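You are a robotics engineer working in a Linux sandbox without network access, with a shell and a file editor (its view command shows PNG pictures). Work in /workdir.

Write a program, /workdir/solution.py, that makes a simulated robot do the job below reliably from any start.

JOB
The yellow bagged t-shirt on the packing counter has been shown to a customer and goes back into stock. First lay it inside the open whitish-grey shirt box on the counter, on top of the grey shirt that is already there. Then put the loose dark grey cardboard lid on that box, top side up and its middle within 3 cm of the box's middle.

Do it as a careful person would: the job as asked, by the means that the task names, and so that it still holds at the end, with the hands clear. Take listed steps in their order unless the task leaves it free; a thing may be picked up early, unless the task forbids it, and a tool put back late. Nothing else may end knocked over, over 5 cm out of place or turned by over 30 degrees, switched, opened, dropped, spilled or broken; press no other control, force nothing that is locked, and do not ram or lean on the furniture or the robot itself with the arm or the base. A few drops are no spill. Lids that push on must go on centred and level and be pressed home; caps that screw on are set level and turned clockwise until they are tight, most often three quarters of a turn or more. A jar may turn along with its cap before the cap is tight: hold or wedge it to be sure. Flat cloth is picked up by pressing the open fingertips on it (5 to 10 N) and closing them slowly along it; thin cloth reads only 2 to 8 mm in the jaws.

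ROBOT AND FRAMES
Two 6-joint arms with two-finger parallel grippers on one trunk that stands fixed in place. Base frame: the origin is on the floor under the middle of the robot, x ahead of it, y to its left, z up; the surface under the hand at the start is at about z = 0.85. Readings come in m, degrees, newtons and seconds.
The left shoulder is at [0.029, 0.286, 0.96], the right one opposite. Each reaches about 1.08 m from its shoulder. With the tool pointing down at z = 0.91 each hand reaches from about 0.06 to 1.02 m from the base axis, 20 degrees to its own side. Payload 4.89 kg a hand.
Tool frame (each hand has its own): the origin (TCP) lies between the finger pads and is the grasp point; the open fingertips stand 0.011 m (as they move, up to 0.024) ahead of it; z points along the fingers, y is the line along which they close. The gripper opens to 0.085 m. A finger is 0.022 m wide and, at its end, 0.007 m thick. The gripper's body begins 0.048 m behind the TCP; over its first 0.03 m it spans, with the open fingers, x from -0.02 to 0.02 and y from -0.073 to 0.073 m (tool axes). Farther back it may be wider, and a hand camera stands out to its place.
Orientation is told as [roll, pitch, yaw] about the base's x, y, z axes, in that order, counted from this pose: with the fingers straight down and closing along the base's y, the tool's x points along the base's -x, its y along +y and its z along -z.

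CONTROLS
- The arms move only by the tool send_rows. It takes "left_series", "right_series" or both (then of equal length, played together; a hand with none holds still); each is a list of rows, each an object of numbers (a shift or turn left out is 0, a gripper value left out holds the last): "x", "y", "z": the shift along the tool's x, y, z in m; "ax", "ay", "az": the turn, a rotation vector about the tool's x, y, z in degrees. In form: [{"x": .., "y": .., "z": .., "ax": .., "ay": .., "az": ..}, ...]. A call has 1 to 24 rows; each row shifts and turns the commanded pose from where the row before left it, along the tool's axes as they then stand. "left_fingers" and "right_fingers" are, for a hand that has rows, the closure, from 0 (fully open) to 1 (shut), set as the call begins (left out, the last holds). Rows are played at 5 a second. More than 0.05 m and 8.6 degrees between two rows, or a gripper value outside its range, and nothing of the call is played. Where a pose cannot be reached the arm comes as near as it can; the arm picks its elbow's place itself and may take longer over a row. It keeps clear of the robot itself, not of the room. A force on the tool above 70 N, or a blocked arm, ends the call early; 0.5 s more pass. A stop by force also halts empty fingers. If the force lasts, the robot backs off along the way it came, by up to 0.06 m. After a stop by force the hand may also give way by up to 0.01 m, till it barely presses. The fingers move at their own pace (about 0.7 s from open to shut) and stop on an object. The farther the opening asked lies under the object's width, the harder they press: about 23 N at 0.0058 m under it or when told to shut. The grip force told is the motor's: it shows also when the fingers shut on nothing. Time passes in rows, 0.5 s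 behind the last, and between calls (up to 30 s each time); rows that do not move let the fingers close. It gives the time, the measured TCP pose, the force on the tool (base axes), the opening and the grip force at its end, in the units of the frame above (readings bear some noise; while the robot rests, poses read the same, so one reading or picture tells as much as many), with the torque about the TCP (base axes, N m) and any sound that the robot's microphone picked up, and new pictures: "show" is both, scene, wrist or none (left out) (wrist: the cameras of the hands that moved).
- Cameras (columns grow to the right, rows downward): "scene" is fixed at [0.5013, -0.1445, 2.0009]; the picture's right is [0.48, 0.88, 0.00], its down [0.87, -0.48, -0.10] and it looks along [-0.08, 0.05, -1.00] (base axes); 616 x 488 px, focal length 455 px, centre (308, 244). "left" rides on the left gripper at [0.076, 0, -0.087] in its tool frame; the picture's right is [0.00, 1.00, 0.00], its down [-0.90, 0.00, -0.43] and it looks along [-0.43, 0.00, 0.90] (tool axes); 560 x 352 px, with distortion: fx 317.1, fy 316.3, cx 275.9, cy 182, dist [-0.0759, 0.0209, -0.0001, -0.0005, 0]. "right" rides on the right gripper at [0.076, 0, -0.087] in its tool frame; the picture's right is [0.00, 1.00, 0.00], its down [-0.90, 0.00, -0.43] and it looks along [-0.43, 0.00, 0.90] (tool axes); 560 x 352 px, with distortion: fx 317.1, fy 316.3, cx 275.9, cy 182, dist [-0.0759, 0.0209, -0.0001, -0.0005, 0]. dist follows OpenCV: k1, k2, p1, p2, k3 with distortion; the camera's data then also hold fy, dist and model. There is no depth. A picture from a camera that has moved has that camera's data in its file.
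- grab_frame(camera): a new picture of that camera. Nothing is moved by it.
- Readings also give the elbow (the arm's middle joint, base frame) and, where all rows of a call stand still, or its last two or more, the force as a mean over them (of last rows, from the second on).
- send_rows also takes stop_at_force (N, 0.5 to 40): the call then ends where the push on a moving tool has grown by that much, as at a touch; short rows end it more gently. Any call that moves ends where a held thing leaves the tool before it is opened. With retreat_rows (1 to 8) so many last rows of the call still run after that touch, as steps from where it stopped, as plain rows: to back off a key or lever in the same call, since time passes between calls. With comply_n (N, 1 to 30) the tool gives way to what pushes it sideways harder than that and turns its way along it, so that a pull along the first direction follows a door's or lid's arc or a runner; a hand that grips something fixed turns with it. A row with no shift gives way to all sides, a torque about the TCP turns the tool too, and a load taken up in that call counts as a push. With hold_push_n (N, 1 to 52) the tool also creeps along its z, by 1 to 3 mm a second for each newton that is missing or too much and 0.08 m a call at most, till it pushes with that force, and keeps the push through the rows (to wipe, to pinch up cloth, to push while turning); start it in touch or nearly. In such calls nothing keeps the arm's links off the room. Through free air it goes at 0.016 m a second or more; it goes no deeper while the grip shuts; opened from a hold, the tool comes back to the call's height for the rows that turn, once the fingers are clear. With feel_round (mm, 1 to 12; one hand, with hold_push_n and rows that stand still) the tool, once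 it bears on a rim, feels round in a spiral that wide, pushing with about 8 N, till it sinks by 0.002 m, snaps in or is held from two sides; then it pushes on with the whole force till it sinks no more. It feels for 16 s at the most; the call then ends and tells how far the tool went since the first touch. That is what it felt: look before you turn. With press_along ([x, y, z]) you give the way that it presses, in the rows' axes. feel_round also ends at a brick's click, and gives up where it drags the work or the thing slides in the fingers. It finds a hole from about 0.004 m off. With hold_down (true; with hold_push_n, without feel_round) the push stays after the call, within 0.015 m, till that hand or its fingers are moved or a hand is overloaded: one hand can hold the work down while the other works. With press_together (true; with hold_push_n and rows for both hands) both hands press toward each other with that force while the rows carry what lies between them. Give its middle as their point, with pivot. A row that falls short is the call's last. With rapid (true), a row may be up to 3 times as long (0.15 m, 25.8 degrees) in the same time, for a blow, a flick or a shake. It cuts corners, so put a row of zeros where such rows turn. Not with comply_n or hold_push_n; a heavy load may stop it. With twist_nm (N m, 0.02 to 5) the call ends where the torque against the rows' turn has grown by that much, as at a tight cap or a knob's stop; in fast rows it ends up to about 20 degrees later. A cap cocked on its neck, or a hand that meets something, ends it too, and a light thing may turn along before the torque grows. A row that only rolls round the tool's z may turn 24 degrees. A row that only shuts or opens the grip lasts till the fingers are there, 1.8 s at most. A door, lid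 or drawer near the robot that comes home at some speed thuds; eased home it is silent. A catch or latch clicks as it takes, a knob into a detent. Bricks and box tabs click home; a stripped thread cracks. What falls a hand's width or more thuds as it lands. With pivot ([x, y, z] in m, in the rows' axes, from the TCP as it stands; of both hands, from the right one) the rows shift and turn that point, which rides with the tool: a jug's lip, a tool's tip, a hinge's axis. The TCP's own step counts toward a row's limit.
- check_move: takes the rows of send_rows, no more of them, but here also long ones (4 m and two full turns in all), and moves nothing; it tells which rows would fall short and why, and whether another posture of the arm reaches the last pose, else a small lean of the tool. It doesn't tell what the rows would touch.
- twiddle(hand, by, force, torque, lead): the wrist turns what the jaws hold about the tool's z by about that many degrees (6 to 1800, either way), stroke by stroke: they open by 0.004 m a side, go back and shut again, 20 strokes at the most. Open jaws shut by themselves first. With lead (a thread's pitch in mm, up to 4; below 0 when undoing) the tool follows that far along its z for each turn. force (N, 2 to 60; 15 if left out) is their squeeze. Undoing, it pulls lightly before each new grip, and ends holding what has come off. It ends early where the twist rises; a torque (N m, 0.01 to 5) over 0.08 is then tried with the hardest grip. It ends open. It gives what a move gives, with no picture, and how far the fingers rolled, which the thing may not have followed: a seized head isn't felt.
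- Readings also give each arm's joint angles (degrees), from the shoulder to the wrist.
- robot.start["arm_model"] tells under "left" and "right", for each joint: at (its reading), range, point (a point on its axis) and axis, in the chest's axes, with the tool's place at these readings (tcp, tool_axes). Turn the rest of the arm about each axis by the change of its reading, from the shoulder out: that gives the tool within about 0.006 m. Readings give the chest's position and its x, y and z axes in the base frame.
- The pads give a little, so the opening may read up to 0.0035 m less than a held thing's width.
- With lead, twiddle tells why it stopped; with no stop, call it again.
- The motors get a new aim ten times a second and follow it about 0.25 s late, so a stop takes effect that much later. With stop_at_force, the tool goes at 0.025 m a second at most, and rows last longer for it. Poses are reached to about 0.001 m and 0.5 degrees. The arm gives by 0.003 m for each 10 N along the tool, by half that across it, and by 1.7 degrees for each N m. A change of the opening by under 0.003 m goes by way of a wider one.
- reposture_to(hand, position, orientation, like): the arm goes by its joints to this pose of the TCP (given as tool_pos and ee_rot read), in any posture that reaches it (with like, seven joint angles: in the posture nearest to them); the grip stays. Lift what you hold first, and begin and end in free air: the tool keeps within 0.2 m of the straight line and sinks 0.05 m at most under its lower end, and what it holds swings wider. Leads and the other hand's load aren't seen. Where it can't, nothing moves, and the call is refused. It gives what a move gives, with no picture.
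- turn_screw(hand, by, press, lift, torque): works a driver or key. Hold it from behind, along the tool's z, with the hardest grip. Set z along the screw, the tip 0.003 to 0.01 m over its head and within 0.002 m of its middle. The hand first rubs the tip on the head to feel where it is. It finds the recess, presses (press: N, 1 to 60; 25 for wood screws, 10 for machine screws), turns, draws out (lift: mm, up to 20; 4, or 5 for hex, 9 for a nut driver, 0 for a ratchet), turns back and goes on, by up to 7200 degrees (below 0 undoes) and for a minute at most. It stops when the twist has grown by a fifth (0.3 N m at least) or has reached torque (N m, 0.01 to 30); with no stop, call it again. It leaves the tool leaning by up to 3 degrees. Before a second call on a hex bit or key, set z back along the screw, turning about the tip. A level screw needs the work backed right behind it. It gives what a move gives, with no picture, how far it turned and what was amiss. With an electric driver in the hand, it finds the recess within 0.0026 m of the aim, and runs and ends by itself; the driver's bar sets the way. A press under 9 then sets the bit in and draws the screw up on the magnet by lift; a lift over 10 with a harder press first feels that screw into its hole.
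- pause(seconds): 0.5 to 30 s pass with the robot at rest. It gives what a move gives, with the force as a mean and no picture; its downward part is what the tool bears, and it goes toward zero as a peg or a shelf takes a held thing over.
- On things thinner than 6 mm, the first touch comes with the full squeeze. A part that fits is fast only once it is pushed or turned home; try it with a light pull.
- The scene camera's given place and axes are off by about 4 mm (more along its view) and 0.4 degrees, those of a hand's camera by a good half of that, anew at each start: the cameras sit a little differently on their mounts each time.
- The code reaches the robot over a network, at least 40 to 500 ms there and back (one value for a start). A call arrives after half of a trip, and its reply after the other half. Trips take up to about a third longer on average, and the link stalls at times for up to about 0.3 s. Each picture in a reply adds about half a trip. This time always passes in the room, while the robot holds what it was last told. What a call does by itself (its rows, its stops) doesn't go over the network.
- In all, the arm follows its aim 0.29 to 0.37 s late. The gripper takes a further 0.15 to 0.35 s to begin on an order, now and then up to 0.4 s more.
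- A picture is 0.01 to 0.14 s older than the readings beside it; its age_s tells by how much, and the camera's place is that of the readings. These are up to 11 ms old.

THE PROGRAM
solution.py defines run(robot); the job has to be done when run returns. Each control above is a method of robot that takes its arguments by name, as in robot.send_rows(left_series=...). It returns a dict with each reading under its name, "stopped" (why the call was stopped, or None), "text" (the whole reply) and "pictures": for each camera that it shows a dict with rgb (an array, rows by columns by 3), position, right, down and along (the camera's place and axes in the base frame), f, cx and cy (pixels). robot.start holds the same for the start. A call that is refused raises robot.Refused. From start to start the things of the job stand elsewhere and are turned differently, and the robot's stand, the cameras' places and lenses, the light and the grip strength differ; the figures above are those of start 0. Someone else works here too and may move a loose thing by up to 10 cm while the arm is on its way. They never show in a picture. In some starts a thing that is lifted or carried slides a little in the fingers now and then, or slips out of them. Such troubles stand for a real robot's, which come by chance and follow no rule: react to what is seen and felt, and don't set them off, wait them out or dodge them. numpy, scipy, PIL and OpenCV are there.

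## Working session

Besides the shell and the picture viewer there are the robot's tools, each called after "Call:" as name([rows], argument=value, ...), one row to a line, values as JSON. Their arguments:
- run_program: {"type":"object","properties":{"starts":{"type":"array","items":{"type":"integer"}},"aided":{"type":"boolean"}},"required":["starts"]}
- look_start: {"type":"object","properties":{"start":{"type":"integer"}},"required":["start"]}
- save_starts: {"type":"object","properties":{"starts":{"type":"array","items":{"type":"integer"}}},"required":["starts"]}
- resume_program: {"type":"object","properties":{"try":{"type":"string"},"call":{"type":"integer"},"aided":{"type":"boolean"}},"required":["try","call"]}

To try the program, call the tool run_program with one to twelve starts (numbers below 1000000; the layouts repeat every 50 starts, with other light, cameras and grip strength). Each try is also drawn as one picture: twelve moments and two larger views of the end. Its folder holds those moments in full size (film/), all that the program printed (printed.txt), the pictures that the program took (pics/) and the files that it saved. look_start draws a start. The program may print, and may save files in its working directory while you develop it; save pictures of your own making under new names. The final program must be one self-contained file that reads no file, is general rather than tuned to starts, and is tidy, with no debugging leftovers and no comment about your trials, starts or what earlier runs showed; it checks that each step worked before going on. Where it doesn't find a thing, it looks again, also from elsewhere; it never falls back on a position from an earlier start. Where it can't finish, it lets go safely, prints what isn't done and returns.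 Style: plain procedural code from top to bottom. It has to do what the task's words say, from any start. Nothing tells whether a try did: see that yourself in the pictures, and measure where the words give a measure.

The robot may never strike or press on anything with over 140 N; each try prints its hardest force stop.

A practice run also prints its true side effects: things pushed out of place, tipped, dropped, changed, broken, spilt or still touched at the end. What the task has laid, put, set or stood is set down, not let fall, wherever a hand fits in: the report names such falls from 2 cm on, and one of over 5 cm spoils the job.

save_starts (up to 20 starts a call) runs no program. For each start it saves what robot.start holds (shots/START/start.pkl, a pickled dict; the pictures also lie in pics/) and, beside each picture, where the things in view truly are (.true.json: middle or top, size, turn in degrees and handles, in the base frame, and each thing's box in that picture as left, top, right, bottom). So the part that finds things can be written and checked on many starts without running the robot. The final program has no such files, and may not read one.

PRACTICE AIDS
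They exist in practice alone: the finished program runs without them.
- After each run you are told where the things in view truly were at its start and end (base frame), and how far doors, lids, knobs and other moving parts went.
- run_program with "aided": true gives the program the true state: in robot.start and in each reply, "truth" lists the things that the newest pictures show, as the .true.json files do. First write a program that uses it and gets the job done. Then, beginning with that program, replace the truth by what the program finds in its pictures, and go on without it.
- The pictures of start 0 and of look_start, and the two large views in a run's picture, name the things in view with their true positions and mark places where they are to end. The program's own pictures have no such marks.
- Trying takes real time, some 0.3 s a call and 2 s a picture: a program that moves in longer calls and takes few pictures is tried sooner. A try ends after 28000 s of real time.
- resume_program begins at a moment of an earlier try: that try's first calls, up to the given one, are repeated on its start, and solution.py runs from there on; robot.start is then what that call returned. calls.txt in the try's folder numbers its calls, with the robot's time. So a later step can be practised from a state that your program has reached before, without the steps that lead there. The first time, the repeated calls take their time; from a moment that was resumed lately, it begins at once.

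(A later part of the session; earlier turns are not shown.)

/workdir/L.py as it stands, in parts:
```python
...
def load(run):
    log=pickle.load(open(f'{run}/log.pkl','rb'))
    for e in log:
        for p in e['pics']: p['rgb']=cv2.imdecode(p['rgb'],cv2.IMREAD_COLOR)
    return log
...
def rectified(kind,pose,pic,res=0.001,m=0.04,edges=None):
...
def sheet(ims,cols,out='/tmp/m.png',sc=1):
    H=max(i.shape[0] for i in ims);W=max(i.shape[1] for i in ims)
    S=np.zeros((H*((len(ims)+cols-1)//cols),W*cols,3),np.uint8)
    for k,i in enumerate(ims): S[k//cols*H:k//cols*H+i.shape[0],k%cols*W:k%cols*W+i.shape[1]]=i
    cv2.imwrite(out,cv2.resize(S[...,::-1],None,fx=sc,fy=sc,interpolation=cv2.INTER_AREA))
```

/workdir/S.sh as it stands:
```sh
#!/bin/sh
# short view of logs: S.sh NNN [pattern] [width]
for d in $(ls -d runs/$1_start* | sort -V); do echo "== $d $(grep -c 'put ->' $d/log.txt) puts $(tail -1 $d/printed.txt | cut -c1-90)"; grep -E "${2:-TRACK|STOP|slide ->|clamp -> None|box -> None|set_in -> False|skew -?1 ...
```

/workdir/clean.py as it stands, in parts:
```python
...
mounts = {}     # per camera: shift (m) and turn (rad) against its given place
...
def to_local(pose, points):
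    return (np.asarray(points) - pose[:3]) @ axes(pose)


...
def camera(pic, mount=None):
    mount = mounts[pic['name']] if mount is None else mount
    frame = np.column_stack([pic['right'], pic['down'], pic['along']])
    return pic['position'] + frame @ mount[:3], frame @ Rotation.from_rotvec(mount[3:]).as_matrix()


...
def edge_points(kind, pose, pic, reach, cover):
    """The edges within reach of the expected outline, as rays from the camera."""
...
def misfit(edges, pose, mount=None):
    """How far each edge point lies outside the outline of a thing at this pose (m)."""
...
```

View /tmp/m.png

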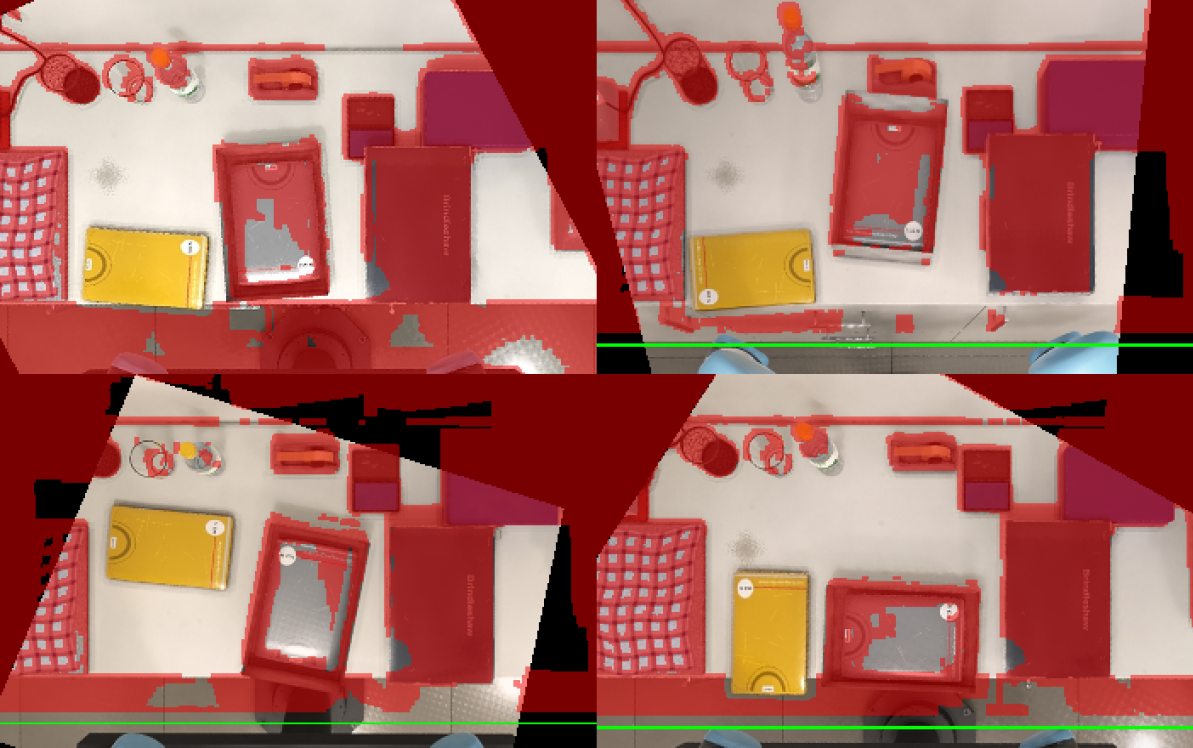

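Call:
run_program(starts=[61,62,64,65,66,67,68,69,70,71], aided=true)

```text
start 61: the program ran to its end; ended at 318 s after 135 calls; force stops 0; side effects: none; picture: runs/020_start61/film.png
truly, at the start (base frame, m): bagged t-shirt middle [0.585, 0.36, 0.863], turned -105.0 degrees; dark-lidded Brindleshaw shirt box top [0.608, 0.062, 0.853], turned 107.0 degrees; dark-lidded Brindleshaw shirt box lid middle [0.58, -0.32, 0.908], turned 90.0 degrees; dark-lidded Brindleshaw shirt box middle [0.608, 0.062, 0.892], turned 107.0 degrees; black-marked Brivenn t-shirt carton middle [0.58, -0.32, 0.886], turned 90.0 degrees; ink pad middle [0.86, -0.19, 0.858], turned -90.0 degrees; cash box key middle [0.756, -0.459, 0.886], turned to 0.0 degrees (shut 0.0, open 90.0); bagged t-shirt middle [0.608, 0.062, 0.867], turned 107.0 degrees; cash box lid middle [0.841, -0.46, 0.913], turned to -0.0 degrees (shut 0.0, open 105.0); cash box middle [0.84, -0.46, 0.88], turned 90.0 degrees; lid middle [0.9, 0.2, 1.06], turned -90.0 degrees; tape dispenser middle [0.91, -0.02, 0.886], turned -90.0 degrees
truly, at the end (base frame, m): dark-lidded Brindleshaw shirt box lid middle [0.612, 0.061, 0.92], turned 107.0 degrees; dark-lidded Brindleshaw shirt box middle [0.61, 0.06, 0.892], turned 107.0 degrees
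truly, parts that move: cash box key turns from 0 (shut) to 90 (open) degrees: 0 at the start, 0 to 0 on the way, 0 at the end; cash box lid turns from 0 (shut) to 105 (open) degrees: -0 at the start, -0 to -0 on the way, -0 at the end; top packing counter drawer slides from 0 (shut) to 488 (open) mm: 0 at the start, 0 to 0 on the way, 0 at the end
Done: the shirt is in the box and the lid is on.

start 62: the program ran to its end; ended at 643 s after 212 calls; force stops 0; side effects: none; picture: runs/020_start62/film.png
truly, at the start (base frame, m): bagged t-shirt middle [0.599, 0.271, 0.863], turned -39.0 degrees; dark-lidded Brindleshaw shirt box top [0.63, -0.04, 0.853], turned 90.0 degrees; dark-lidded Brindleshaw shirt box lid middle [0.58, -0.32, 0.908], turned 90.0 degrees; dark-lidded Brindleshaw shirt box middle [0.63, -0.04, 0.892], turned 90.0 degrees; bagged t-shirt middle [0.63, -0.04, 0.867], turned 90.0 degrees; lid middle [0.9, 0.2, 1.06], turned -90.0 degrees; water bottle middle [0.9, 0.2, 0.956], turned -90.0 degrees; cash box key middle [0.756, -0.459, 0.886], turned to 0.0 degrees (shut 0.0, open 90.0)
truly, at the end (base frame, m): bagged t-shirt middle [0.627, -0.03, 0.893], turned -90.0 degrees; dark-lidded Brindleshaw shirt box lid middle [0.58, -0.32, 0.908], turned 90.0 degrees; dark-lidded Brindleshaw shirt box middle [0.629, -0.026, 0.892], turned 90.0 degrees; shop scale tare button middle [0.556, -0.86, 0.914], slid to -0.0 (shut 0.0, open 0.002)
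truly, parts that move: cash box key turns from 0 (shut) to 90 (open) degrees: 0 at the start, 0 to 0 on the way, 0 at the end; cash box lid turns from 0 (shut) to 105 (open) degrees: -0 at the start, -0 to -0 on the way, -0 at the end; shop scale tare button slides from 0 (shut) to 2 (open) mm: -0 at the start, -0 to -0 on the way, -0 at the end
Not done: the shirt is not known to be in the box, and the lid is not on (the shirt could not be brought into the box).

start 64: the program ran to its end; ended at 329 s after 132 calls; force stops 0; side effects: none; picture: runs/020_start64/film.png
truly, at the start (base frame, m): bagged t-shirt middle [0.575, 0.364, 0.863], turned 79.0 degrees; dark-lidded Brindleshaw shirt box top [0.557, 0.068, 0.853], turned -98.0 degrees; dark-lidded Brindleshaw shirt box lid middle [0.58, -0.32, 0.908], turned 90.0 degrees; dark-lidded Brindleshaw shirt box middle [0.557, 0.068, 0.892], turned -98.0 degrees; bagged t-shirt middle [0.557, 0.068, 0.867], turned -98.0 degrees; lid middle [0.9, 0.2, 1.06], turned -90.0 degrees; water bottle middle [0.9, 0.2, 0.956], turned -90.0 degrees
truly, at the end (base frame, m): dark-lidded Brindleshaw shirt box lid middle [0.555, 0.074, 0.92], turned 81.0 degrees; dark-lidded Brindleshaw shirt box middle [0.556, 0.073, 0.892], turned -99.0 degrees
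truly, parts that move: cash box key turns from 0 (shut) to 90 (open) degrees: 0 at the start, 0 to 0 on the way, 0 at the end; cash box lid turns from 0 (shut) to 105 (open) degrees: -0 at the start, -0 to -0 on the way, -0 at the end; iron heat dial turns from 0 (shut) to 270 (open) degrees: 0 at the start, 0 to 0 on the way, 0 at the end; top packing counter drawer slides from 0 (shut) to 488 (open) mm: 0 at the start, 0 to 0 on the way, 0 at the end
Done: the shirt is in the box and the lid is on.

start 65: the program ran to its end; ended at 342 s after 137 calls; force stops 0; side effects: none; picture: runs/020_start65/film.png
truly, at the start (base frame, m): bagged t-shirt middle [0.656, 0.311, 0.863], turned 93.0 degrees; dark-lidded Brindleshaw shirt box top [0.67, -0.064, 0.853], turned 102.0 degrees; dark-lidded Brindleshaw shirt box lid middle [0.63, -0.37, 0.908], turned 90.0 degrees; dark-lidded Brindleshaw shirt box middle [0.67, -0.064, 0.892], turned 102.0 degrees; cash box key middle [0.806, -0.509, 0.886], turned to 0.0 degrees (shut 0.0, open 90.0); bagged t-shirt middle [0.67, -0.064, 0.867], turned 102.0 degrees; lid middle [0.95, 0.15, 1.06], turned -90.0 degrees; ink pad middle [0.91, -0.305, 0.858], turned -90.0 degrees; cash box lid middle [0.891, -0.51, 0.913], turned to -0.0 degrees (shut 0.0, open 105.0); water bottle middle [0.95, 0.15, 0.956], turned -90.0 degrees; cash box middle [0.89, -0.51, 0.88], turned 90.0 degrees
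truly, at the end (base frame, m): dark-lidded Brindleshaw shirt box lid middle [0.669, -0.065, 0.92], turned 102.0 degrees; dark-lidded Brindleshaw shirt box middle [0.67, -0.064, 0.892], turned 102.0 degrees
truly, parts that move: cash box key turns from 0 (shut) to 90 (open) degrees: 0 at the start, 0 to 0 on the way, 0 at the end; cash box lid turns from 0 (shut) to 105 (open) degrees: -0 at the start, -0 to -0 on the way, -0 at the end; iron heat dial turns from 0 (shut) to 270 (open) degrees: 0 at the start, 0 to 0 on the way, 0 at the end; top packing counter drawer slides from 0 (shut) to 488 (open) mm: 0 at the start, 0 to 0 on the way, 0 at the end
Done: the shirt is in the box and the lid is on.

start 66: the program ran to its end; ended at 564 s after 207 calls; force stops 0; side effects: none; picture: runs/020_start66/film.png
truly, at the start (base frame, m): bagged t-shirt middle [0.677, 0.368, 0.863], turned 91.0 degrees; dark-lidded Brindleshaw shirt box top [0.566, 0.04, 0.853], turned -67.0 degrees; dark-lidded Brindleshaw shirt box lid middle [0.58, -0.27, 0.908], turned 90.0 degrees; dark-lidded Brindleshaw shirt box middle [0.566, 0.04, 0.892], turned -67.0 degrees; black-marked Brivenn t-shirt carton middle [0.58, -0.27, 0.886], turned 90.0 degrees; bagged t-shirt middle [0.566, 0.04, 0.867], turned -67.0 degrees; lid middle [0.9, 0.25, 1.06], turned -90.0 degrees; cash box key middle [0.756, -0.409, 0.886], turned to 0.0 degrees (shut 0.0, open 90.0)
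truly, at the end (base frame, m): dark-lidded Brindleshaw shirt box lid middle [0.565, 0.041, 0.92], turned 113.0 degrees; shop scale tare button middle [0.556, -0.81, 0.914], slid to -0.0 (shut 0.0, open 0.002)
truly, parts that move: cash box key turns from 0 (shut) to 90 (open) degrees: 0 at the start, 0 to 0 on the way, 0 at the end; cash box lid turns from 0 (shut) to 105 (open) degrees: -0 at the start, -0 to -0 on the way, -0 at the end; top packing counter drawer slides from 0 (shut) to 488 (open) mm: 0 at the start, 0 to 0 on the way, 0 at the end; shop scale tare button slides from 0 (shut) to 2 (open) mm: -0 at the start, -0 to -0 on the way, -0 at the end
Done: the shirt is in the box and the lid is on.

start 67: the program ran to its end; ended at 306 s after 134 calls; force stops 0; side effects: none; picture: runs/020_start67/film.png
truly, at the start (base frame, m): bagged t-shirt middle [0.612, 0.319, 0.863], turned -126.0 degrees; dark-lidded Brindleshaw shirt box top [0.571, 0.0, 0.853], turned 90.0 degrees; dark-lidded Brindleshaw shirt box lid middle [0.58, -0.32, 0.908], turned 90.0 degrees; dark-lidded Brindleshaw shirt box middle [0.571, 0.0, 0.892], turned 90.0 degrees; black-marked Brivenn t-shirt carton middle [0.58, -0.32, 0.886], turned 90.0 degrees; bagged t-shirt middle [0.571, 0.0, 0.867], turned 90.0 degrees; lid middle [0.9, 0.2, 1.06], turned -90.0 degrees; ink pad middle [0.801, -0.22, 0.858], turned -90.0 degrees; cash box key middle [0.756, -0.459, 0.886], turned to 0.0 degrees (shut 0.0, open 90.0); water bottle middle [0.9, 0.2, 0.956], turned -90.0 degrees
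truly, at the end (base frame, m): dark-lidded Brindleshaw shirt box lid middle [0.567, -0.008, 0.92], turned 90.0 degrees; dark-lidded Brindleshaw shirt box middle [0.569, -0.008, 0.892], turned 90.0 degrees
truly, parts that move: cash box key turns from 0 (shut) to 90 (open) degrees: 0 at the start, 0 to 0 on the way, 0 at the end; cash box lid turns from 0 (shut) to 105 (open) degrees: -0 at the start, -0 to -0 on the way, -0 at the end; top packing counter drawer slides from 0 (shut) to 488 (open) mm: 0 at the start, 0 to 0 on the way, 0 at the end
Done: the shirt is in the box and the lid is on.

start 68: the program ran to its end; ended at 380 s after 153 calls; force stops 0; side effects: none; picture: runs/020_start68/film.png
truly, at the start (base frame, m): bagged t-shirt middle [0.545, 0.278, 0.863], turned -70.0 degrees; dark-lidded Brindleshaw shirt box top [0.594, -0.022, 0.853], turned 80.0 degrees; dark-lidded Brindleshaw shirt box lid middle [0.58, -0.37, 0.908], turned 90.0 degrees; dark-lidded Brindleshaw shirt box middle [0.594, -0.022, 0.892], turned 80.0 degrees; bagged t-shirt middle [0.594, -0.022, 0.867], turned 80.0 degrees; ink pad middle [0.812, -0.27, 0.858], turned -90.0 degrees; lid middle [0.9, 0.15, 1.06], turned -90.0 degrees
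truly, at the end (base frame, m): dark-lidded Brindleshaw shirt box lid middle [0.594, -0.02, 0.92], turned 80.0 degrees; dark-lidded Brindleshaw shirt box middle [0.594, -0.021, 0.892], turned 80.0 degrees
truly, parts that move: cash box key turns from 0 (shut) to 90 (open) degrees: 0 at the start, 0 to 0 on the way, 0 at the end; cash box lid turns from 0 (shut) to 105 (open) degrees: -0 at the start, -0 to -0 on the way, -0 at the end; top packing counter drawer slides from 0 (shut) to 488 (open) mm: 0 at the start, 0 to 0 on the way, 0 at the end; iron heat dial turns from 0 (shut) to 270 (open) degrees: 0 at the start, 0 to 0 on the way, 0 at the end
Done: the shirt is in the box and the lid is on.

start 69: the program ran to its end; ended at 321 s after 139 calls; force stops 0; side effects: none; picture: runs/020_start69/film.png
truly, at the start (base frame, m): bagged t-shirt middle [0.634, 0.306, 0.863], turned -72.0 degrees; dark-lidded Brindleshaw shirt box top [0.655, 0.019, 0.853], turned -83.0 degrees; dark-lidded Brindleshaw shirt box lid middle [0.58, -0.32, 0.908], turned 90.0 degrees; dark-lidded Brindleshaw shirt box middle [0.655, 0.019, 0.892], turned -83.0 degrees; black-marked Brivenn t-shirt carton middle [0.58, -0.32, 0.886], turned 90.0 degrees; bagged t-shirt middle [0.655, 0.019, 0.867], turned -83.0 degrees; lid middle [0.9, 0.2, 1.06], turned -90.0 degrees; water bottle middle [0.9, 0.2, 0.956], turned -90.0 degrees
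truly, at the end (base frame, m): dark-lidded Brindleshaw shirt box lid middle [0.655, 0.019, 0.92], turned 96.0 degrees; dark-lidded Brindleshaw shirt box middle [0.655, 0.018, 0.892], turned -84.0 degrees
truly, parts that move: cash box key turns from 0 (shut) to 90 (open) degrees: 0 at the start, 0 to 0 on the way, 0 at the end; cash box lid turns from 0 (shut) to 105 (open) degrees: -0 at the start, -0 to -0 on the way, -0 at the end; shop scale tare button slides from 0 (shut) to 2 (open) mm: -0 at the start, -0 to -0 on the way, -0 at the end
Done: the shirt is in the box and the lid is on.

start 70: the program ran to its end; ended at 806 s after 258 calls; force stops 0; side effects: none; picture: runs/020_start70/film.png
truly, at the start (base frame, m): bagged t-shirt middle [0.57, 0.309, 0.863], turned -125.0 degrees; dark-lidded Brindleshaw shirt box top [0.52, 0.0, 0.853], turned 90.0 degrees; dark-lidded Brindleshaw shirt box lid middle [0.53, -0.32, 0.908], turned 90.0 degrees; dark-lidded Brindleshaw shirt box middle [0.52, 0.0, 0.892], turned 90.0 degrees; black-marked Brivenn t-shirt carton middle [0.53, -0.32, 0.886], turned 90.0 degrees; lid middle [0.85, 0.2, 1.06], turned -90.0 degrees; ink pad middle [0.75, -0.22, 0.858], turned -90.0 degrees; bagged t-shirt middle [0.52, 0.0, 0.867], turned 90.0 degrees; cash box key middle [0.706, -0.459, 0.886], turned to 0.0 degrees (shut 0.0, open 90.0); water bottle middle [0.85, 0.2, 0.956], turned -90.0 degrees; cash box lid middle [0.791, -0.46, 0.913], turned to -0.0 degrees (shut 0.0, open 105.0); cash box middle [0.79, -0.46, 0.88], turned 90.0 degrees; tumbler middle [0.85, 0.32, 0.896], turned -90.0 degrees
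truly, at the end (base frame, m): dark-lidded Brindleshaw shirt box lid middle [0.52, 0.001, 0.92], turned 90.0 degrees; dark-lidded Brindleshaw shirt box middle [0.519, 0.0, 0.892], turned 90.0 degrees; shop scale tare button middle [0.506, -0.86, 0.914], slid to -0.0 (shut 0.0, open 0.002); handkerchief middle [0.529, 0.682, 0.863]; tabletop ironing board middle [0.53, 0.68, 0.856], turned 90.0 degrees
truly, parts that move: cash box key turns from 0 (shut) to 90 (open) degrees: 0 at the start, 0 to 0 on the way, 0 at the end; cash box lid turns from 0 (shut) to 105 (open) degrees: -0 at the start, -0 to -0 on the way, -0 at the end; iron heat dial turns from 0 (shut) to 270 (open) degrees: 0 at the start, 0 to 0 on the way, 0 at the end; top packing counter drawer slides from 0 (shut) to 488 (open) mm: 0 at the start, 0 to 0 on the way, 0 at the end; shop scale tare button slides from 0 (shut) to 2 (open) mm: -0 at the start, -0 to -0 on the way, -0 at the end
Done: the shirt is in the box and the lid is on.

start 71: the program ran to its end; ended at 371 s after 152 calls; force stops 0; side effects: none; picture: runs/020_start71/film.png
truly, at the start (base frame, m): bagged t-shirt middle [0.733, 0.275, 0.863], turned 105.0 degrees; dark-lidded Brindleshaw shirt box top [0.607, -0.051, 0.853], turned -83.0 degrees; dark-lidded Brindleshaw shirt box lid middle [0.63, -0.32, 0.908], turned 90.0 degrees; dark-lidded Brindleshaw shirt box middle [0.607, -0.051, 0.892], turned -83.0 degrees; black-marked Brivenn t-shirt carton middle [0.63, -0.32, 0.886], turned 90.0 degrees; bagged t-shirt middle [0.607, -0.051, 0.867], turned -83.0 degrees
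truly, at the end (base frame, m): dark-lidded Brindleshaw shirt box lid middle [0.607, -0.058, 0.92], turned 97.0 degrees; dark-lidded Brindleshaw shirt box middle [0.607, -0.058, 0.892], turned -82.0 degrees
truly, parts that move: cash box lid turns from 0 (shut) to 105 (open) degrees: -0 at the start, -0 to -0 on the way, -0 at the end; cash box key turns from 0 (shut) to 90 (open) degrees: 0 at the start, 0 to 0 on the way, 0 at the end; top packing counter drawer slides from 0 (shut) to 488 (open) mm: 0 at the start, 0 to 0 on the way, 0 at the end
Done: the shirt is in the box and the lid is on.
```

```bash
cd /workdir; ./S.sh 020; grep -E "SURVEY" runs/020_start62/log.txt | cut -c1-200 | head -5;  grep -E "SURVEY|search|track|TRACK" runs/020_start70/log.txt | grep -v "search 0.6"| cut -c1-190 | head -40
```

```text
== runs/020_start61 2 puts Done: the shirt is in the box and the lid is on.
== runs/020_start62 7 puts Not done: the shirt is not known to be in the box, and the lid is not on (the shirt could 
  99.5 slide -> None F -0.4 -0.4 half 0.5188
 183.2 slide -> None F -1.0 9.3 half 0.5068
 265.9 clamp -> None F 0.3 1.5 half 0.0975
 347.3 clamp -> None F 0.5 3.3 half 0.0985
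 428.1 clamp -> None F 0.2 0.9 half 0.0956
 511.6 clamp -> None F 0.1 2.0 half 0.0962
== runs/020_start64 2 puts Done: the shirt is in the box and the lid is on.
== runs/020_start65 2 puts Done: the shirt is in the box and the lid is on.
== runs/020_start66 5 puts Done: the shirt is in the box and the lid is on.
  99.8 slide -> None F -1.2 7.7 half 0.5592
 179.4 clamp -> None F -0.8 0.5 half 0.0964
 268.5 slide -> None F -1.0 7.0 half 0.5602
== runs/020_start67 2 puts Done: the shirt is in the box and the lid is on.
== runs/020_start68 3 puts Done: the shirt is in the box and the lid is on.
  97.2 clamp -> None F -0.5 1.9 half 0.0962
== runs/020_start69 2 puts Done: the shirt is in the box and the lid is on.
== runs/020_start70 7 puts Done: the shirt is in the box and the lid is on.
 103.4 clamp -> None F -0.3 1.3 half 0.0941
 195.2 clamp -> None F -0.8 0.7 half 0.1004
 284.2 clamp -> None F -0.1 1.1 half 0.0947
 368.1 clamp -> None F -0.1 0.2 half 0.0973
 453.2 clamp -> None F -0.1 1.8 half 0.0942
 559.3 STOP stopped in row 4 (right hand): the held thing left the tool; {'left': '0.6829 0.3403 0.9247 -9.8 -
 563.7 STOP stopped in row 5 (right hand): the held thing left the tool; {'left': '0.6824 0.3392 1.0058 -11.2 
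 569.5 STOP stopped in row 7 (right hand): the held thing left the tool; {'left': '0.5570 0.3391 1.0204 -10.7 
 588.4 STOP stopped in row 8 (right hand): the held thing left the tool; {'left': '0.5137 0.0647 1.0070 -10.1 
 616.6 STOP stopped in row 1 (right hand): the held thing left the tool; {'left': '0.5205 0.0612 0.9413 -8.2 -
 628.2 STOP stopped in row 4 (right hand): the held thing left the tool; {'left': '0.5219 0.0607 0.9272 -7.4 -
== runs/020_start71 3 puts Done: the shirt is in the box and the lid is on.
 103.2 slide -> None F -0.4 7.9 half 0.5217
  59.4 SURVEY 8 shirt[5.1 2.4 -13.5 | 0.0 -0.0 -0.7 tilt0] lid[0.9 1.6 2.7 | 0.0 0.0 -0.1 tilt0] box[-0.4 1.4 0.9 | -0.0 -0.0 -0.4 tilt0]
 154.0 SURVEY 8 shirt[0.4 -1.4 0.3 | 0.0 0.0 -0.6 tilt0] lid[0.5 1.4 3.2 | 0.0 -0.0 -0.2 tilt0] box[-0.2 0.9 1.9 | 0.0 -0.1 -0.4 tilt0]
 236.2 SURVEY 8 shirt[1.8 0.9 -10.5 | 0.8 -4.1 -1.5 tilt0] lid[0.3 1.5 3.4 | 0.0 -0.0 -0.2 tilt0] box[-0.5 1.3 0.8 | -0.1 -0.1 -0.4 tilt0]
 321.1 SURVEY 8 shirt[1.1 1.6 -10.5 | 0.5 -4.4 -1.5 tilt0] lid[0.3 1.4 3.2 | 0.0 -0.0 -0.1 tilt0] box[-0.5 1.2 1.2 | -0.1 -0.0 -0.3 tilt0]
 400.6 SURVEY 8 shirt[1.7 1.2 -10.9 | 0.6 -3.9 -1.5 tilt0] lid[0.5 1.4 2.6 | 0.0 -0.0 -0.2 tilt0] box[-0.5 1.3 0.8 | -0.1 -0.1 -0.3 tilt0]
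  61.9 SURVEY 7 shirt[0.2 1.4 0.5 | 0.0 0.1 0.0 tilt0] lid[0.5 0.8 1.1 | 0.0 0.0 -0.1 tilt0] box[-0.2 0.6 0.9 | -0.0 -0.0 -0.2 tilt0]
 165.2 SURVEY 7 shirt[0.4 3.3 -9.6 | 1.7 -4.9 -1.3 tilt0] lid[0.3 0.8 1.3 | 0.0 0.0 -0.0 tilt0] box[-0.1 0.7 0.8 | 0.0 -0.0 -0.2 tilt0]
 259.3 SURVEY 7 shirt[1.1 2.8 -9.1 | 1.9 -4.7 -1.4 tilt0] lid[0.3 0.7 1.2 | 0.0 0.0 -0.0 tilt0] box[0.1 0.5 0.9 | 0.0 -0.0 -0.2 tilt0]
 344.2 SURVEY 7 shirt[1.1 3.2 -9.3 | 1.8 -4.9 -1.4 tilt0] lid[0.3 0.8 1.6 | 0.0 0.0 -0.0 tilt0] box[-0.1 0.6 1.0 | -0.0 0.0 -0.2 tilt0]
 428.7 SURVEY 7 shirt[1.0 3.3 -9.4 | 1.7 -4.9 -1.4 tilt0] lid[0.4 0.8 1.2 | 0.0 0.0 -0.0 tilt0] box[-0.1 0.5 0.8 | 0.0 0.0 -0.1 tilt0]
 516.0 SURVEY 7 shirt[1.0 3.5 -9.1 | 1.7 -4.6 -1.3 tilt0] lid[0.4 0.9 1.5 | 0.0 0.0 -0.0 tilt0] box[0.1 0.5 0.6 | 0.0 0.0 -0.2 tilt0]
 547.1 track shirt[0.8 2.2 -0.5 | 1.7 -4.6 -1.3 tilt0]
 547.1   search 0.007 shirt[6.8 2.0 -0.5 | 0.0 0.0 -1.3 tilt0] 0.63
 547.1   search 0.11 shirt[9.8 1.9 -0.5 | 0.0 0.0 -1.3 tilt0] 0.63
 580.1 track shirt[1.9 0.8 -0.4 | -0.5 -0.1 -1.3 tilt3]
 580.1   search 0.007 shirt[1.9 0.8 -0.4 | 0.0 0.0 -0.3 tilt3] 0.60
 580.1   search 0.11 shirt[2.0 3.8 -0.4 | 0.0 0.0 -1.3 tilt3] 0.60
 580.1 track box[0.1 0.5 0.6 | 0.0 0.0 -0.2 tilt0]
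 580.1   search 0.007 box[0.1 3.5 0.6 | 0.0 0.0 -0.2 tilt0] 0.62
 580.1   search 0.11 box[0.1 3.5 0.6 | 0.0 0.0 -0.2 tilt0] 0.62
 688.6 SURVEY 7 shirt[0.1 1.2 5.0 | 0.0 0.0 -0.4 tilt0] lid[0.4 0.7 1.1 | 0.0 0.0 0.0 tilt0] box[0.4 1.0 0.9 | 0.0 -0.0 0.0 tilt0]
 718.0 track lid[0.4 0.7 0.1 | 0.0 0.0 0.0 tilt0]
 718.0   search 0.007 lid[3.4 3.7 0.1 | 0.0 0.0 0.0 tilt0] 0.78
 718.0   search 0.11 lid[3.4 3.7 0.1 | 0.0 0.0 0.0 tilt0] 0.78
 740.3 track lid[-0.3 0.1 0.6 | -0.3 -0.0 0.1 tilt0]
 740.3   search 0.007 lid[-0.3 0.1 0.6 | 0.0 0.0 0.1 tilt0] 0.61
 740.3   search 0.11 lid[-0.3 0.1 0.6 | 0.0 0.0 0.1 tilt0] 0.61
 740.3 track box[0.4 1.0 0.9 | 0.0 -0.0 0.0 tilt0]
 740.3   search 0.007 box[3.4 1.0 0.9 | 0.0 0.0 0.0 tilt0] 0.57
 740.3   search 0.11 box[3.4 1.0 0.9 | 0.0 0.0 0.0 tilt0] 0.57
 798.0 SURVEY 3 lid[-0.7 0.5 2.6 | -0.0 -0.0 0.1 tilt0]
```

```bash
cd /workdir && cat > /tmp/a.py <<'EOF'
import sys;sys.path.insert(0,'/workdir')
from L import *
ims=[]
for run,n,idx in [('runs/020_start70',1,(0,1,2)),('runs/020_start62',2,(0,1,3))]:
    e=[e for e in load(run) if e['what']=='survey'][n];mounts.update(e['mounts'])
    t=e['pics'][1]['T']['shirt'];print(np.round(t,3))
    for i,p in enumerate(e['pics']):
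        E=edge_points('shirt',t,p,0.008,None);r=misfit(E,t)
        if len(r): print(i,p['name'],np.round(to_local(t,p['position']),2),[(int((E['side']==s).sum()),round(float(np.median(r[E['side']==s]))*1000,1)) for s in range(4) if (E['side']==s).any()])
        if i in idx: ims.append(rectified('shirt',t,p,res=0.0008,m=0.025,edges=E))
sheet(ims,3)
EOF
python3 /tmp/a.py
```

```text
[  0.643   0.286   0.876   0.      0.    -34.   ]
0 scene [ 0.26 -0.46  1.08] [(30, 1.2), (30, 1.2), (30, 1.8), (30, 1.2)]
1 left [0.01 0.   0.41] [(30, -0.1), (30, 0.7), (30, 2.3), (30, -1.7)]
2 left [0.01 0.   0.41] [(30, -0.2), (30, 0.7), (30, 2.0), (30, -1.3)]
5 left [ 0.06 -0.31  0.46] [(8, 2.1), (26, 0.7)]
6 right [ 0.07 -0.32  0.46] [(5, -1.0), (4, 3.8)]
[ 0.568  0.261  0.876  0.     0.    51.   ]
0 scene [-0.09 -0.42  1.06] [(30, 2.4), (30, -2.2), (30, -2.6), (30, 2.1)]
1 left [ 0.   -0.01  0.41] [(28, 0.3), (30, 0.6), (30, -1.1), (30, 1.0)]
2 left [ 0.01 -0.01  0.41] [(30, 1.0), (29, -0.2), (29, -1.1), (30, 1.1)]
3 left [ 0.   -0.01  0.4 ] [(30, 1.1), (27, -0.4), (30, -0.7), (29, 0.6)]
6 left [-0.19 -0.25  0.45] [(14, -0.3), (2, -0.0), (28, 2.5)]
7 right [-0.19 -0.24  0.46] [(10, -0.4), (4, 1.5)]
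```

View /tmp/m.png

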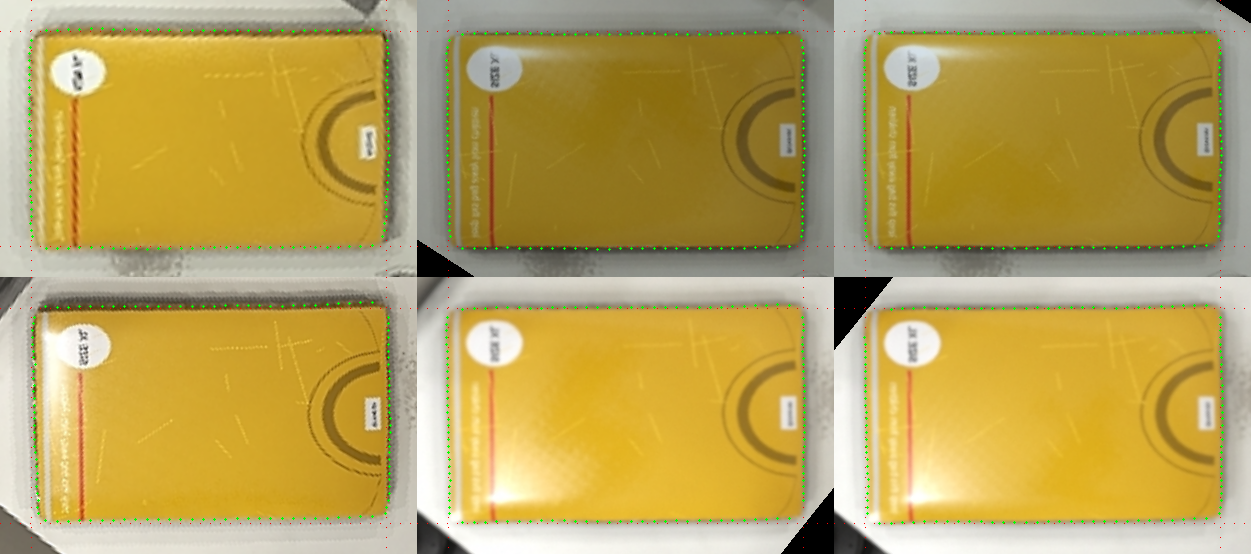

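```bash
cd /workdir && cat mk.sh && cat p1_vision.py
```

```text
#!/bin/sh
cat p1_vision.py p2_motion.py p3_look.py p4_task.py > clean.py
if [ "$1" = clean ]; then cp clean.py solution.py; else cat clean.py dbg.py > solution.py; fi
python3 -m pyflakes clean.py 2>/dev/null; python3 -c "import solution"
"""Lay the yellow bagged t-shirt in the shirt box, then put the lid on the box.

Shirt and lid are both wider than the jaws, so the two hands clamp them between
them: each hand leans outward and presses one pad on a long side, while its other
finger hovers over the top.  One leaning finger fits between shirt and box wall.

A pose is [x, y, z, roll, pitch, yaw] in m and degrees.  A thing's pose is that of
the middle of its top, with its x along its length and its y across it.
"""
import cv2
import numpy as np
from scipy.ndimage import gaussian_filter1d
from scipy.optimize import least_squares
from scipy.spatial.transform import Rotation

COUNTER = 0.85
HALF = {'shirt': (0.144, 0.088), 'box': (0.1695, 0.1125), 'lid': (0.175, 0.118)}
THICK = {'shirt': 0.026, 'box': 0.085, 'lid': 0.034}
# The outline that a camera sees: half length, half width, height over the top.
OUTLINE = {'shirt': (0.1418, 0.0855, -0.008), 'box': (0.1675, 0.111, 0.0), 'lid': (0.172, 0.1155, 0.0)}

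USUAL_TOP = {'shirt': 0.885, 'box': 0.935, 'lid': 0.93}

mounts = {}     # per camera: shift (m) and turn (rad) against its given place


class Stuck(Exception):
    """The job cannot go on."""


# ---------------------------------------------------------------- geometry

def axes(pose):
    return Rotation.from_euler('xyz', pose[3:], degrees=True).as_matrix()


def to_world(pose, points):
    return np.asarray(points) @ axes(pose).T + pose[:3]


def to_local(pose, points):
    return (np.asarray(points) - pose[:3]) @ axes(pose)


def compose(frame, local):
    turn = Rotation.from_matrix(axes(frame) @ axes(local))
    return np.array([*to_world(frame, local[:3]), *turn.as_euler('xyz', degrees=True)])


def relative(frame, pose):
    turn = Rotation.from_matrix(axes(frame).T @ axes(pose))
    return np.array([*to_local(frame, pose[:3]), *turn.as_euler('xyz', degrees=True)])


def level(x, y, z, yaw):
    return np.array([x, y, z, 0.0, 0.0, yaw])


def raised(pose, height):
    return pose + [0, 0, height, 0, 0, 0]


def at_height(pose, z):
    return raised(pose, z - pose[2])


def distance_to(kind, pose, points):
    """How far points lie outside a thing, seen from above (below 0: inside)."""
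    beyond = np.abs(to_local(pose, points)[..., :2]) - HALF[kind]
    return np.linalg.norm(np.maximum(beyond, 0), axis=-1) + np.minimum(beyond.max(-1), 0)


def wrap(angle, period=180.0):
    return (angle + period / 2) % period - period / 2


def apart(a, b):
    """How far the ends of a thing are shifted between two poses, seen from above."""
    return np.hypot(*(a[:2] - b[:2])) + 0.15 * abs(np.radians(wrap(a[5] - b[5])))


# ---------------------------------------------------------------- pictures

def camera(pic, mount=None):
    mount = mounts[pic['name']] if mount is None else mount
    frame = np.column_stack([pic['right'], pic['down'], pic['along']])
    return pic['position'] + frame @ mount[:3], frame @ Rotation.from_rotvec(mount[3:]).as_matrix()


def sample(pic, points, cover=None):
    """Colours of a 2-d array of points in the room, and which of them are in view.

    cover = (kind, pose) names a thing that may hide some of them.
    """
    place, frame = camera(pic)
    ray = (points - place) @ frame
    depth = np.maximum(ray[..., 2], 1e-3)
    x, y = ray[..., 0] / depth, ray[..., 1] / depth
    r2 = x * x + y * y
    k1, k2, p1, p2, k3 = pic.get('dist', np.zeros(5))
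    gain = 1 + r2 * (k1 + r2 * (k2 + r2 * k3))
    col = pic['cx'] + pic['f'] * (x * gain + 2 * p1 * x * y + p2 * (r2 + 2 * x * x))
    row = pic['cy'] + pic.get('fy', pic['f']) * (y * gain + 2 * p2 * x * y + p1 * (r2 + 2 * y * y))
    rows, cols = pic['rgb'].shape[:2]
    seen = (r2 < 2) & (col > 1) & (col < cols - 2) & (row > 1) & (row < rows - 2)
    if pic['name'] != 'scene':
        # The hand's own fingers fill the lower part of the picture, outside their opening.
        seen &= (y < 0.13) | (np.abs(x) < (pic['opening'] / 2 - 0.002) / 0.12)
    if cover:
        eye, target = to_local(cover[1], place), to_local(cover[1], points)
        for z in (0, -THICK[cover[0]]):
            hit = eye + (target - eye) * ((z - eye[2]) / (target[..., 2:] - eye[2]))
            seen &= np.any(np.abs(hit[..., :2]) > HALF[cover[0]], axis=-1)
    col, row = np.where(seen, col, 0), np.where(seen, row, 0)
    rgb = cv2.remap(pic['rgb'].astype(np.float32), col.astype(np.float32), row.astype(np.float32),
                    cv2.INTER_LINEAR)
    return rgb, seen


def yellowness(rgb):
    return (np.minimum(rgb[..., 0], rgb[..., 1]) - rgb[..., 2]) / (rgb.max(-1) + 10)


def whiteness(pic, rgb):
    """Each colour channel as a share of that of the bare counter, the brightest wide surface."""
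    pixels = pic['rgb'][::4, ::4].reshape(-1, 3).astype(np.float32)
    light = pixels.min(1)
    low, high = np.percentile(light, [80, 96])
    return rgb / np.maximum(np.median(pixels[(light >= low) & (light <= high)], axis=0), 1)


def edge_channels(kind, rgb):
    """What changes across the outline of this kind of thing."""
    if kind == 'shirt':
        return yellowness(rgb)[..., None]
    return np.sqrt(rgb / 255) * 1.2


def grid(centre, span, cell, z):
    steps = np.arange(-round(span / cell), round(span / cell) + 1) * cell
    x, y = np.meshgrid(centre[0] + steps, centre[1] + steps, indexing='ij')
    return np.stack([x, y, np.full_like(x, z)], -1)


def evidence(kind, pic, points, cover):
    """Maps over the points: edge steps along x and y, the colour of the thing's face, red print, what is in view."""
    rgb, seen = sample(pic, points, cover)
    seen = cv2.erode(seen.astype(np.uint8), np.ones((5, 5), np.uint8)).astype(np.float32)
    channels = cv2.GaussianBlur(edge_channels(kind, rgb), (0, 0), 0.7).reshape(*seen.shape, -1)
    gx, gy = np.gradient(channels, axis=(0, 1))
    share = whiteness(pic, rgb)
    if kind == 'shirt':
        face = yellowness(rgb) > 0.35
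    elif kind == 'lid':
        face = (share.max(-1) < 0.52) & (np.ptp(share, axis=-1) < 0.16)
    else:
        face = (share.min(-1) < 0.8) & (yellowness(rgb) < 0.35)
    red = share[..., 0] > 1.35 * share[..., 1:].max(-1) + 0.05
    return [m * seen for m in ((gx * gx).sum(-1), (gy * gy).sum(-1), (gx * gy).sum(-1), face, red, 1)]


def search(kind, pics, centre, span, z, yaws, cover=None, cell=0.003):
    """The level pose near centre whose outline and face match best, and its score (0 to 1)."""
    length, width, lift = OUTLINE[kind]
    points = grid(centre, span + 0.23, cell, z + lift)
    maps = [evidence(kind, pic, points, cover) for pic in pics]
    views = np.maximum(sum(m[5] for m in maps), 1)
    face, red = sum(m[3] for m in maps) / views, np.max([m[4] for m in maps], axis=0)
    size = len(points)
    mid = size // 2
    a, b, rim = round(length / cell), round(width / cell), round(0.02 / cell)
    near = np.hypot(*(np.indices((size, size)) - mid)) * cell <= span

    def mean(layer, half_rows, half_cols):
        return np.maximum(cv2.blur(layer, (2 * half_cols + 1, 2 * half_rows + 1)), 0)

    def band(layer, inner, outer):
        """The mean between two outlines, each so many cells outside the thing's own."""
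        small, large = ((2 * (a + k) + 1) * (2 * (b + k) + 1) for k in (inner, outer))
        return (mean(layer, a + outer, b + outer) * large - mean(layer, a + inner, b + inner) * small) / (large - small)

    best = (None, -1.0)
    for yaw in yaws:
        c, s = float(np.cos(np.radians(yaw))), float(np.sin(np.radians(yaw)))
        ends = sides = 0
        for xx, yy, xy, *_ in maps:
            along = np.sqrt(np.maximum(c * c * xx + s * s * yy + 2 * c * s * xy, 0))
            across = np.sqrt(np.maximum(s * s * xx + c * c * yy - 2 * c * s * xy, 0))
            end, side = np.maximum(along - 2 * across, 0), np.maximum(across - 2 * along, 0)
            ends, sides = ends + end / (end + 0.04), sides + side / (side + 0.04)
        turn = cv2.getRotationMatrix2D((mid, mid), -yaw, 1)
        ends, sides, colour, stripe = (cv2.warpAffine(layer.astype(np.float32), turn, (size, size))
                                       for layer in (ends / views, sides / views, face, red))
        busy = mean(ends + sides, a // 2, b // 2)
        ends = np.sqrt(cv2.dilate(mean(ends, 0, b), np.ones((2, 1), np.uint8)))
        sides = np.sqrt(cv2.dilate(mean(sides, a, 0), np.ones((1, 2), np.uint8)))
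        outline = (np.roll(ends, a, 0) + np.roll(ends, 1 - a, 0) + np.roll(sides, b, 1) + np.roll(sides, 1 - b, 1)) / 4
        inside, spilt = mean(colour, a, b), band(colour, 0, rim)
        # Both bagged shirts bear a red stripe, which tells the box from the lid.
        printed = np.minimum(mean(stripe, a - rim, b - rim) / 0.003, 1)
        if kind == 'box':
            match = 0.7 * band(colour, -rim, 0) - 0.3 * spilt + 0.3 * printed
        else:
            match = inside - 0.8 * spilt if kind == 'shirt' else inside - 0.2 * spilt - 0.4 * printed
        score = near * (0.6 * outline + 0.4 * match - 0.3 * busy)
        i, j = np.unravel_index(score.argmax(), score.shape)
        if score[i, j] > best[1]:
            u, v = (i - mid) * cell, (j - mid) * cell
            best = (np.array([centre[0] + c * u - s * v, centre[1] + s * u + c * v, z, 0, 0, yaw]), float(score[i, j]))
    return best


def edge_points(kind, pose, pic, reach, cover):
    """The edges within reach of the expected outline, as rays from the camera."""
    *half, lift = OUTLINE[kind]
    place, frame = camera(pic)
    pixel = max(np.linalg.norm(pose[:3] - place) / pic['f'], 0.0005)
    steps = np.arange(-round(reach / pixel * 2) - 5, round(reach / pixel * 2) + 6) * pixel / 2
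    side = np.repeat(np.arange(4), 30)
    axis, sign = side // 2, 1 - 2 * (side % 2)
    normal, tangent = np.eye(3)[axis] * sign[:, None], np.eye(3)[1 - axis]
    run = np.tile(np.linspace(-0.92, 0.92, 30), 4) * np.take(half, 1 - axis)
    base = normal * np.take(half, axis)[:, None] + tangent * run[:, None] + [0, 0, lift]
    lines = base[:, None] + normal[:, None] * steps[:, None]
    looks = [sample(pic, to_world(pose, lines + tangent[:, None] * shift), cover)
             for shift in np.linspace(-0.003, 0.003, 5)]
    seen = np.all([ok.all(1) for _, ok in looks], axis=0)
    slope = gaussian_filter1d(edge_channels(kind, np.mean([rgb for rgb, _ in looks], axis=0)), 1.4, axis=1, order=1)
    strength = 2 * (-slope[..., 0] if kind == 'shirt' else np.linalg.norm(slope, axis=-1))
    peak = (strength > np.roll(strength, 1, 1)) & (strength >= np.roll(strength, -1, 1)) & (np.abs(steps) <= reach)
    rank = peak * strength * np.exp(-0.5 * (steps / reach) ** 2)
    n, k = np.arange(len(side)), np.clip(rank.argmax(1), 1, len(steps) - 2)
    before, top, after = strength[n, k - 1], strength[n, k], strength[n, k + 1]
    offset = steps[k] + pixel / 4 * (before - after) / np.minimum(before - 2 * top + after, -1e-9)
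    good = seen & (rank[n, k] > 0.015)
    rays = (to_world(pose, base + normal * offset[:, None]) - place) @ frame
    return {'kind': kind, 'pic': pic, 'rays': rays[good], 'side': side[good], 'pixel': pixel}


def misfit(edges, pose, mount=None):
    """How far each edge point lies outside the outline of a thing at this pose (m)."""
    *half, lift = OUTLINE[edges['kind']]
    place, frame = camera(edges['pic'], mount)
    eye, rays = to_local(pose, place), edges['rays'] @ frame.T @ axes(pose)
    hits = eye + rays * ((lift - eye[2]) / rays[:, 2:])
    axis, sign = edges['side'] // 2, 1 - 2 * (edges['side'] % 2)
    return sign * hits[np.arange(len(hits)), axis] - np.take(half, axis)


def tolerance(edges):
    return np.hypot(0.6 * edges['pixel'], 0.0004 if edges['kind'] == 'box' else 0.0011)


def weighed(edges, pose, mount, reach):
    """Misfits in units of their tolerance, with those of stray edges flattened."""
    spread = tolerance(edges)
    scale = max(spread, reach / 4)
    r = misfit(edges, pose, mount) / scale
    return r / np.sqrt(1 + r * r / 2) * scale / spread


def fit(things, spreads, pics, cameras=(), cover=None):
    """Fit the things' poses, and the mounts of the cameras named, to the edges in the pictures.

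    Gives the poses and, for each side of each thing, the most edge points that agree in a picture.
    """
    keys = [*things, *cameras]
    prior = np.array([*things.values()] + [np.zeros(6) for _ in cameras])
    spread = np.array([spreads[key] for key in keys])

    def unpack(x):
        return {**mounts, **dict(zip(keys, prior + x.reshape(-1, 6) * spread))}

    def residuals(x):
        now = unpack(x)
        return np.concatenate([x] + [weighed(e, now[e['kind']], now[e['pic']['name']], reach) for e in found])

    x, now = np.zeros(prior.size), things
    for reach in (0.012, 0.007, 0.004, 0.003):
        found = [edge_points(kind, now[kind], pic, reach, cover) for kind in things for pic in pics]
        x = least_squares(residuals, x, max_nfev=12).x
        now = unpack(x)
        mounts.update({name: now[name] for name in cameras})
    agree = {kind: np.zeros(4, int) for kind in things}
    for e in found:
        close = np.abs(misfit(e, now[e['kind']])) < tolerance(e) * 2
        agree[e['kind']] = np.maximum(agree[e['kind']], np.bincount(e['side'][close], minlength=4))
    return {kind: now[kind] for kind in things}, agree
```

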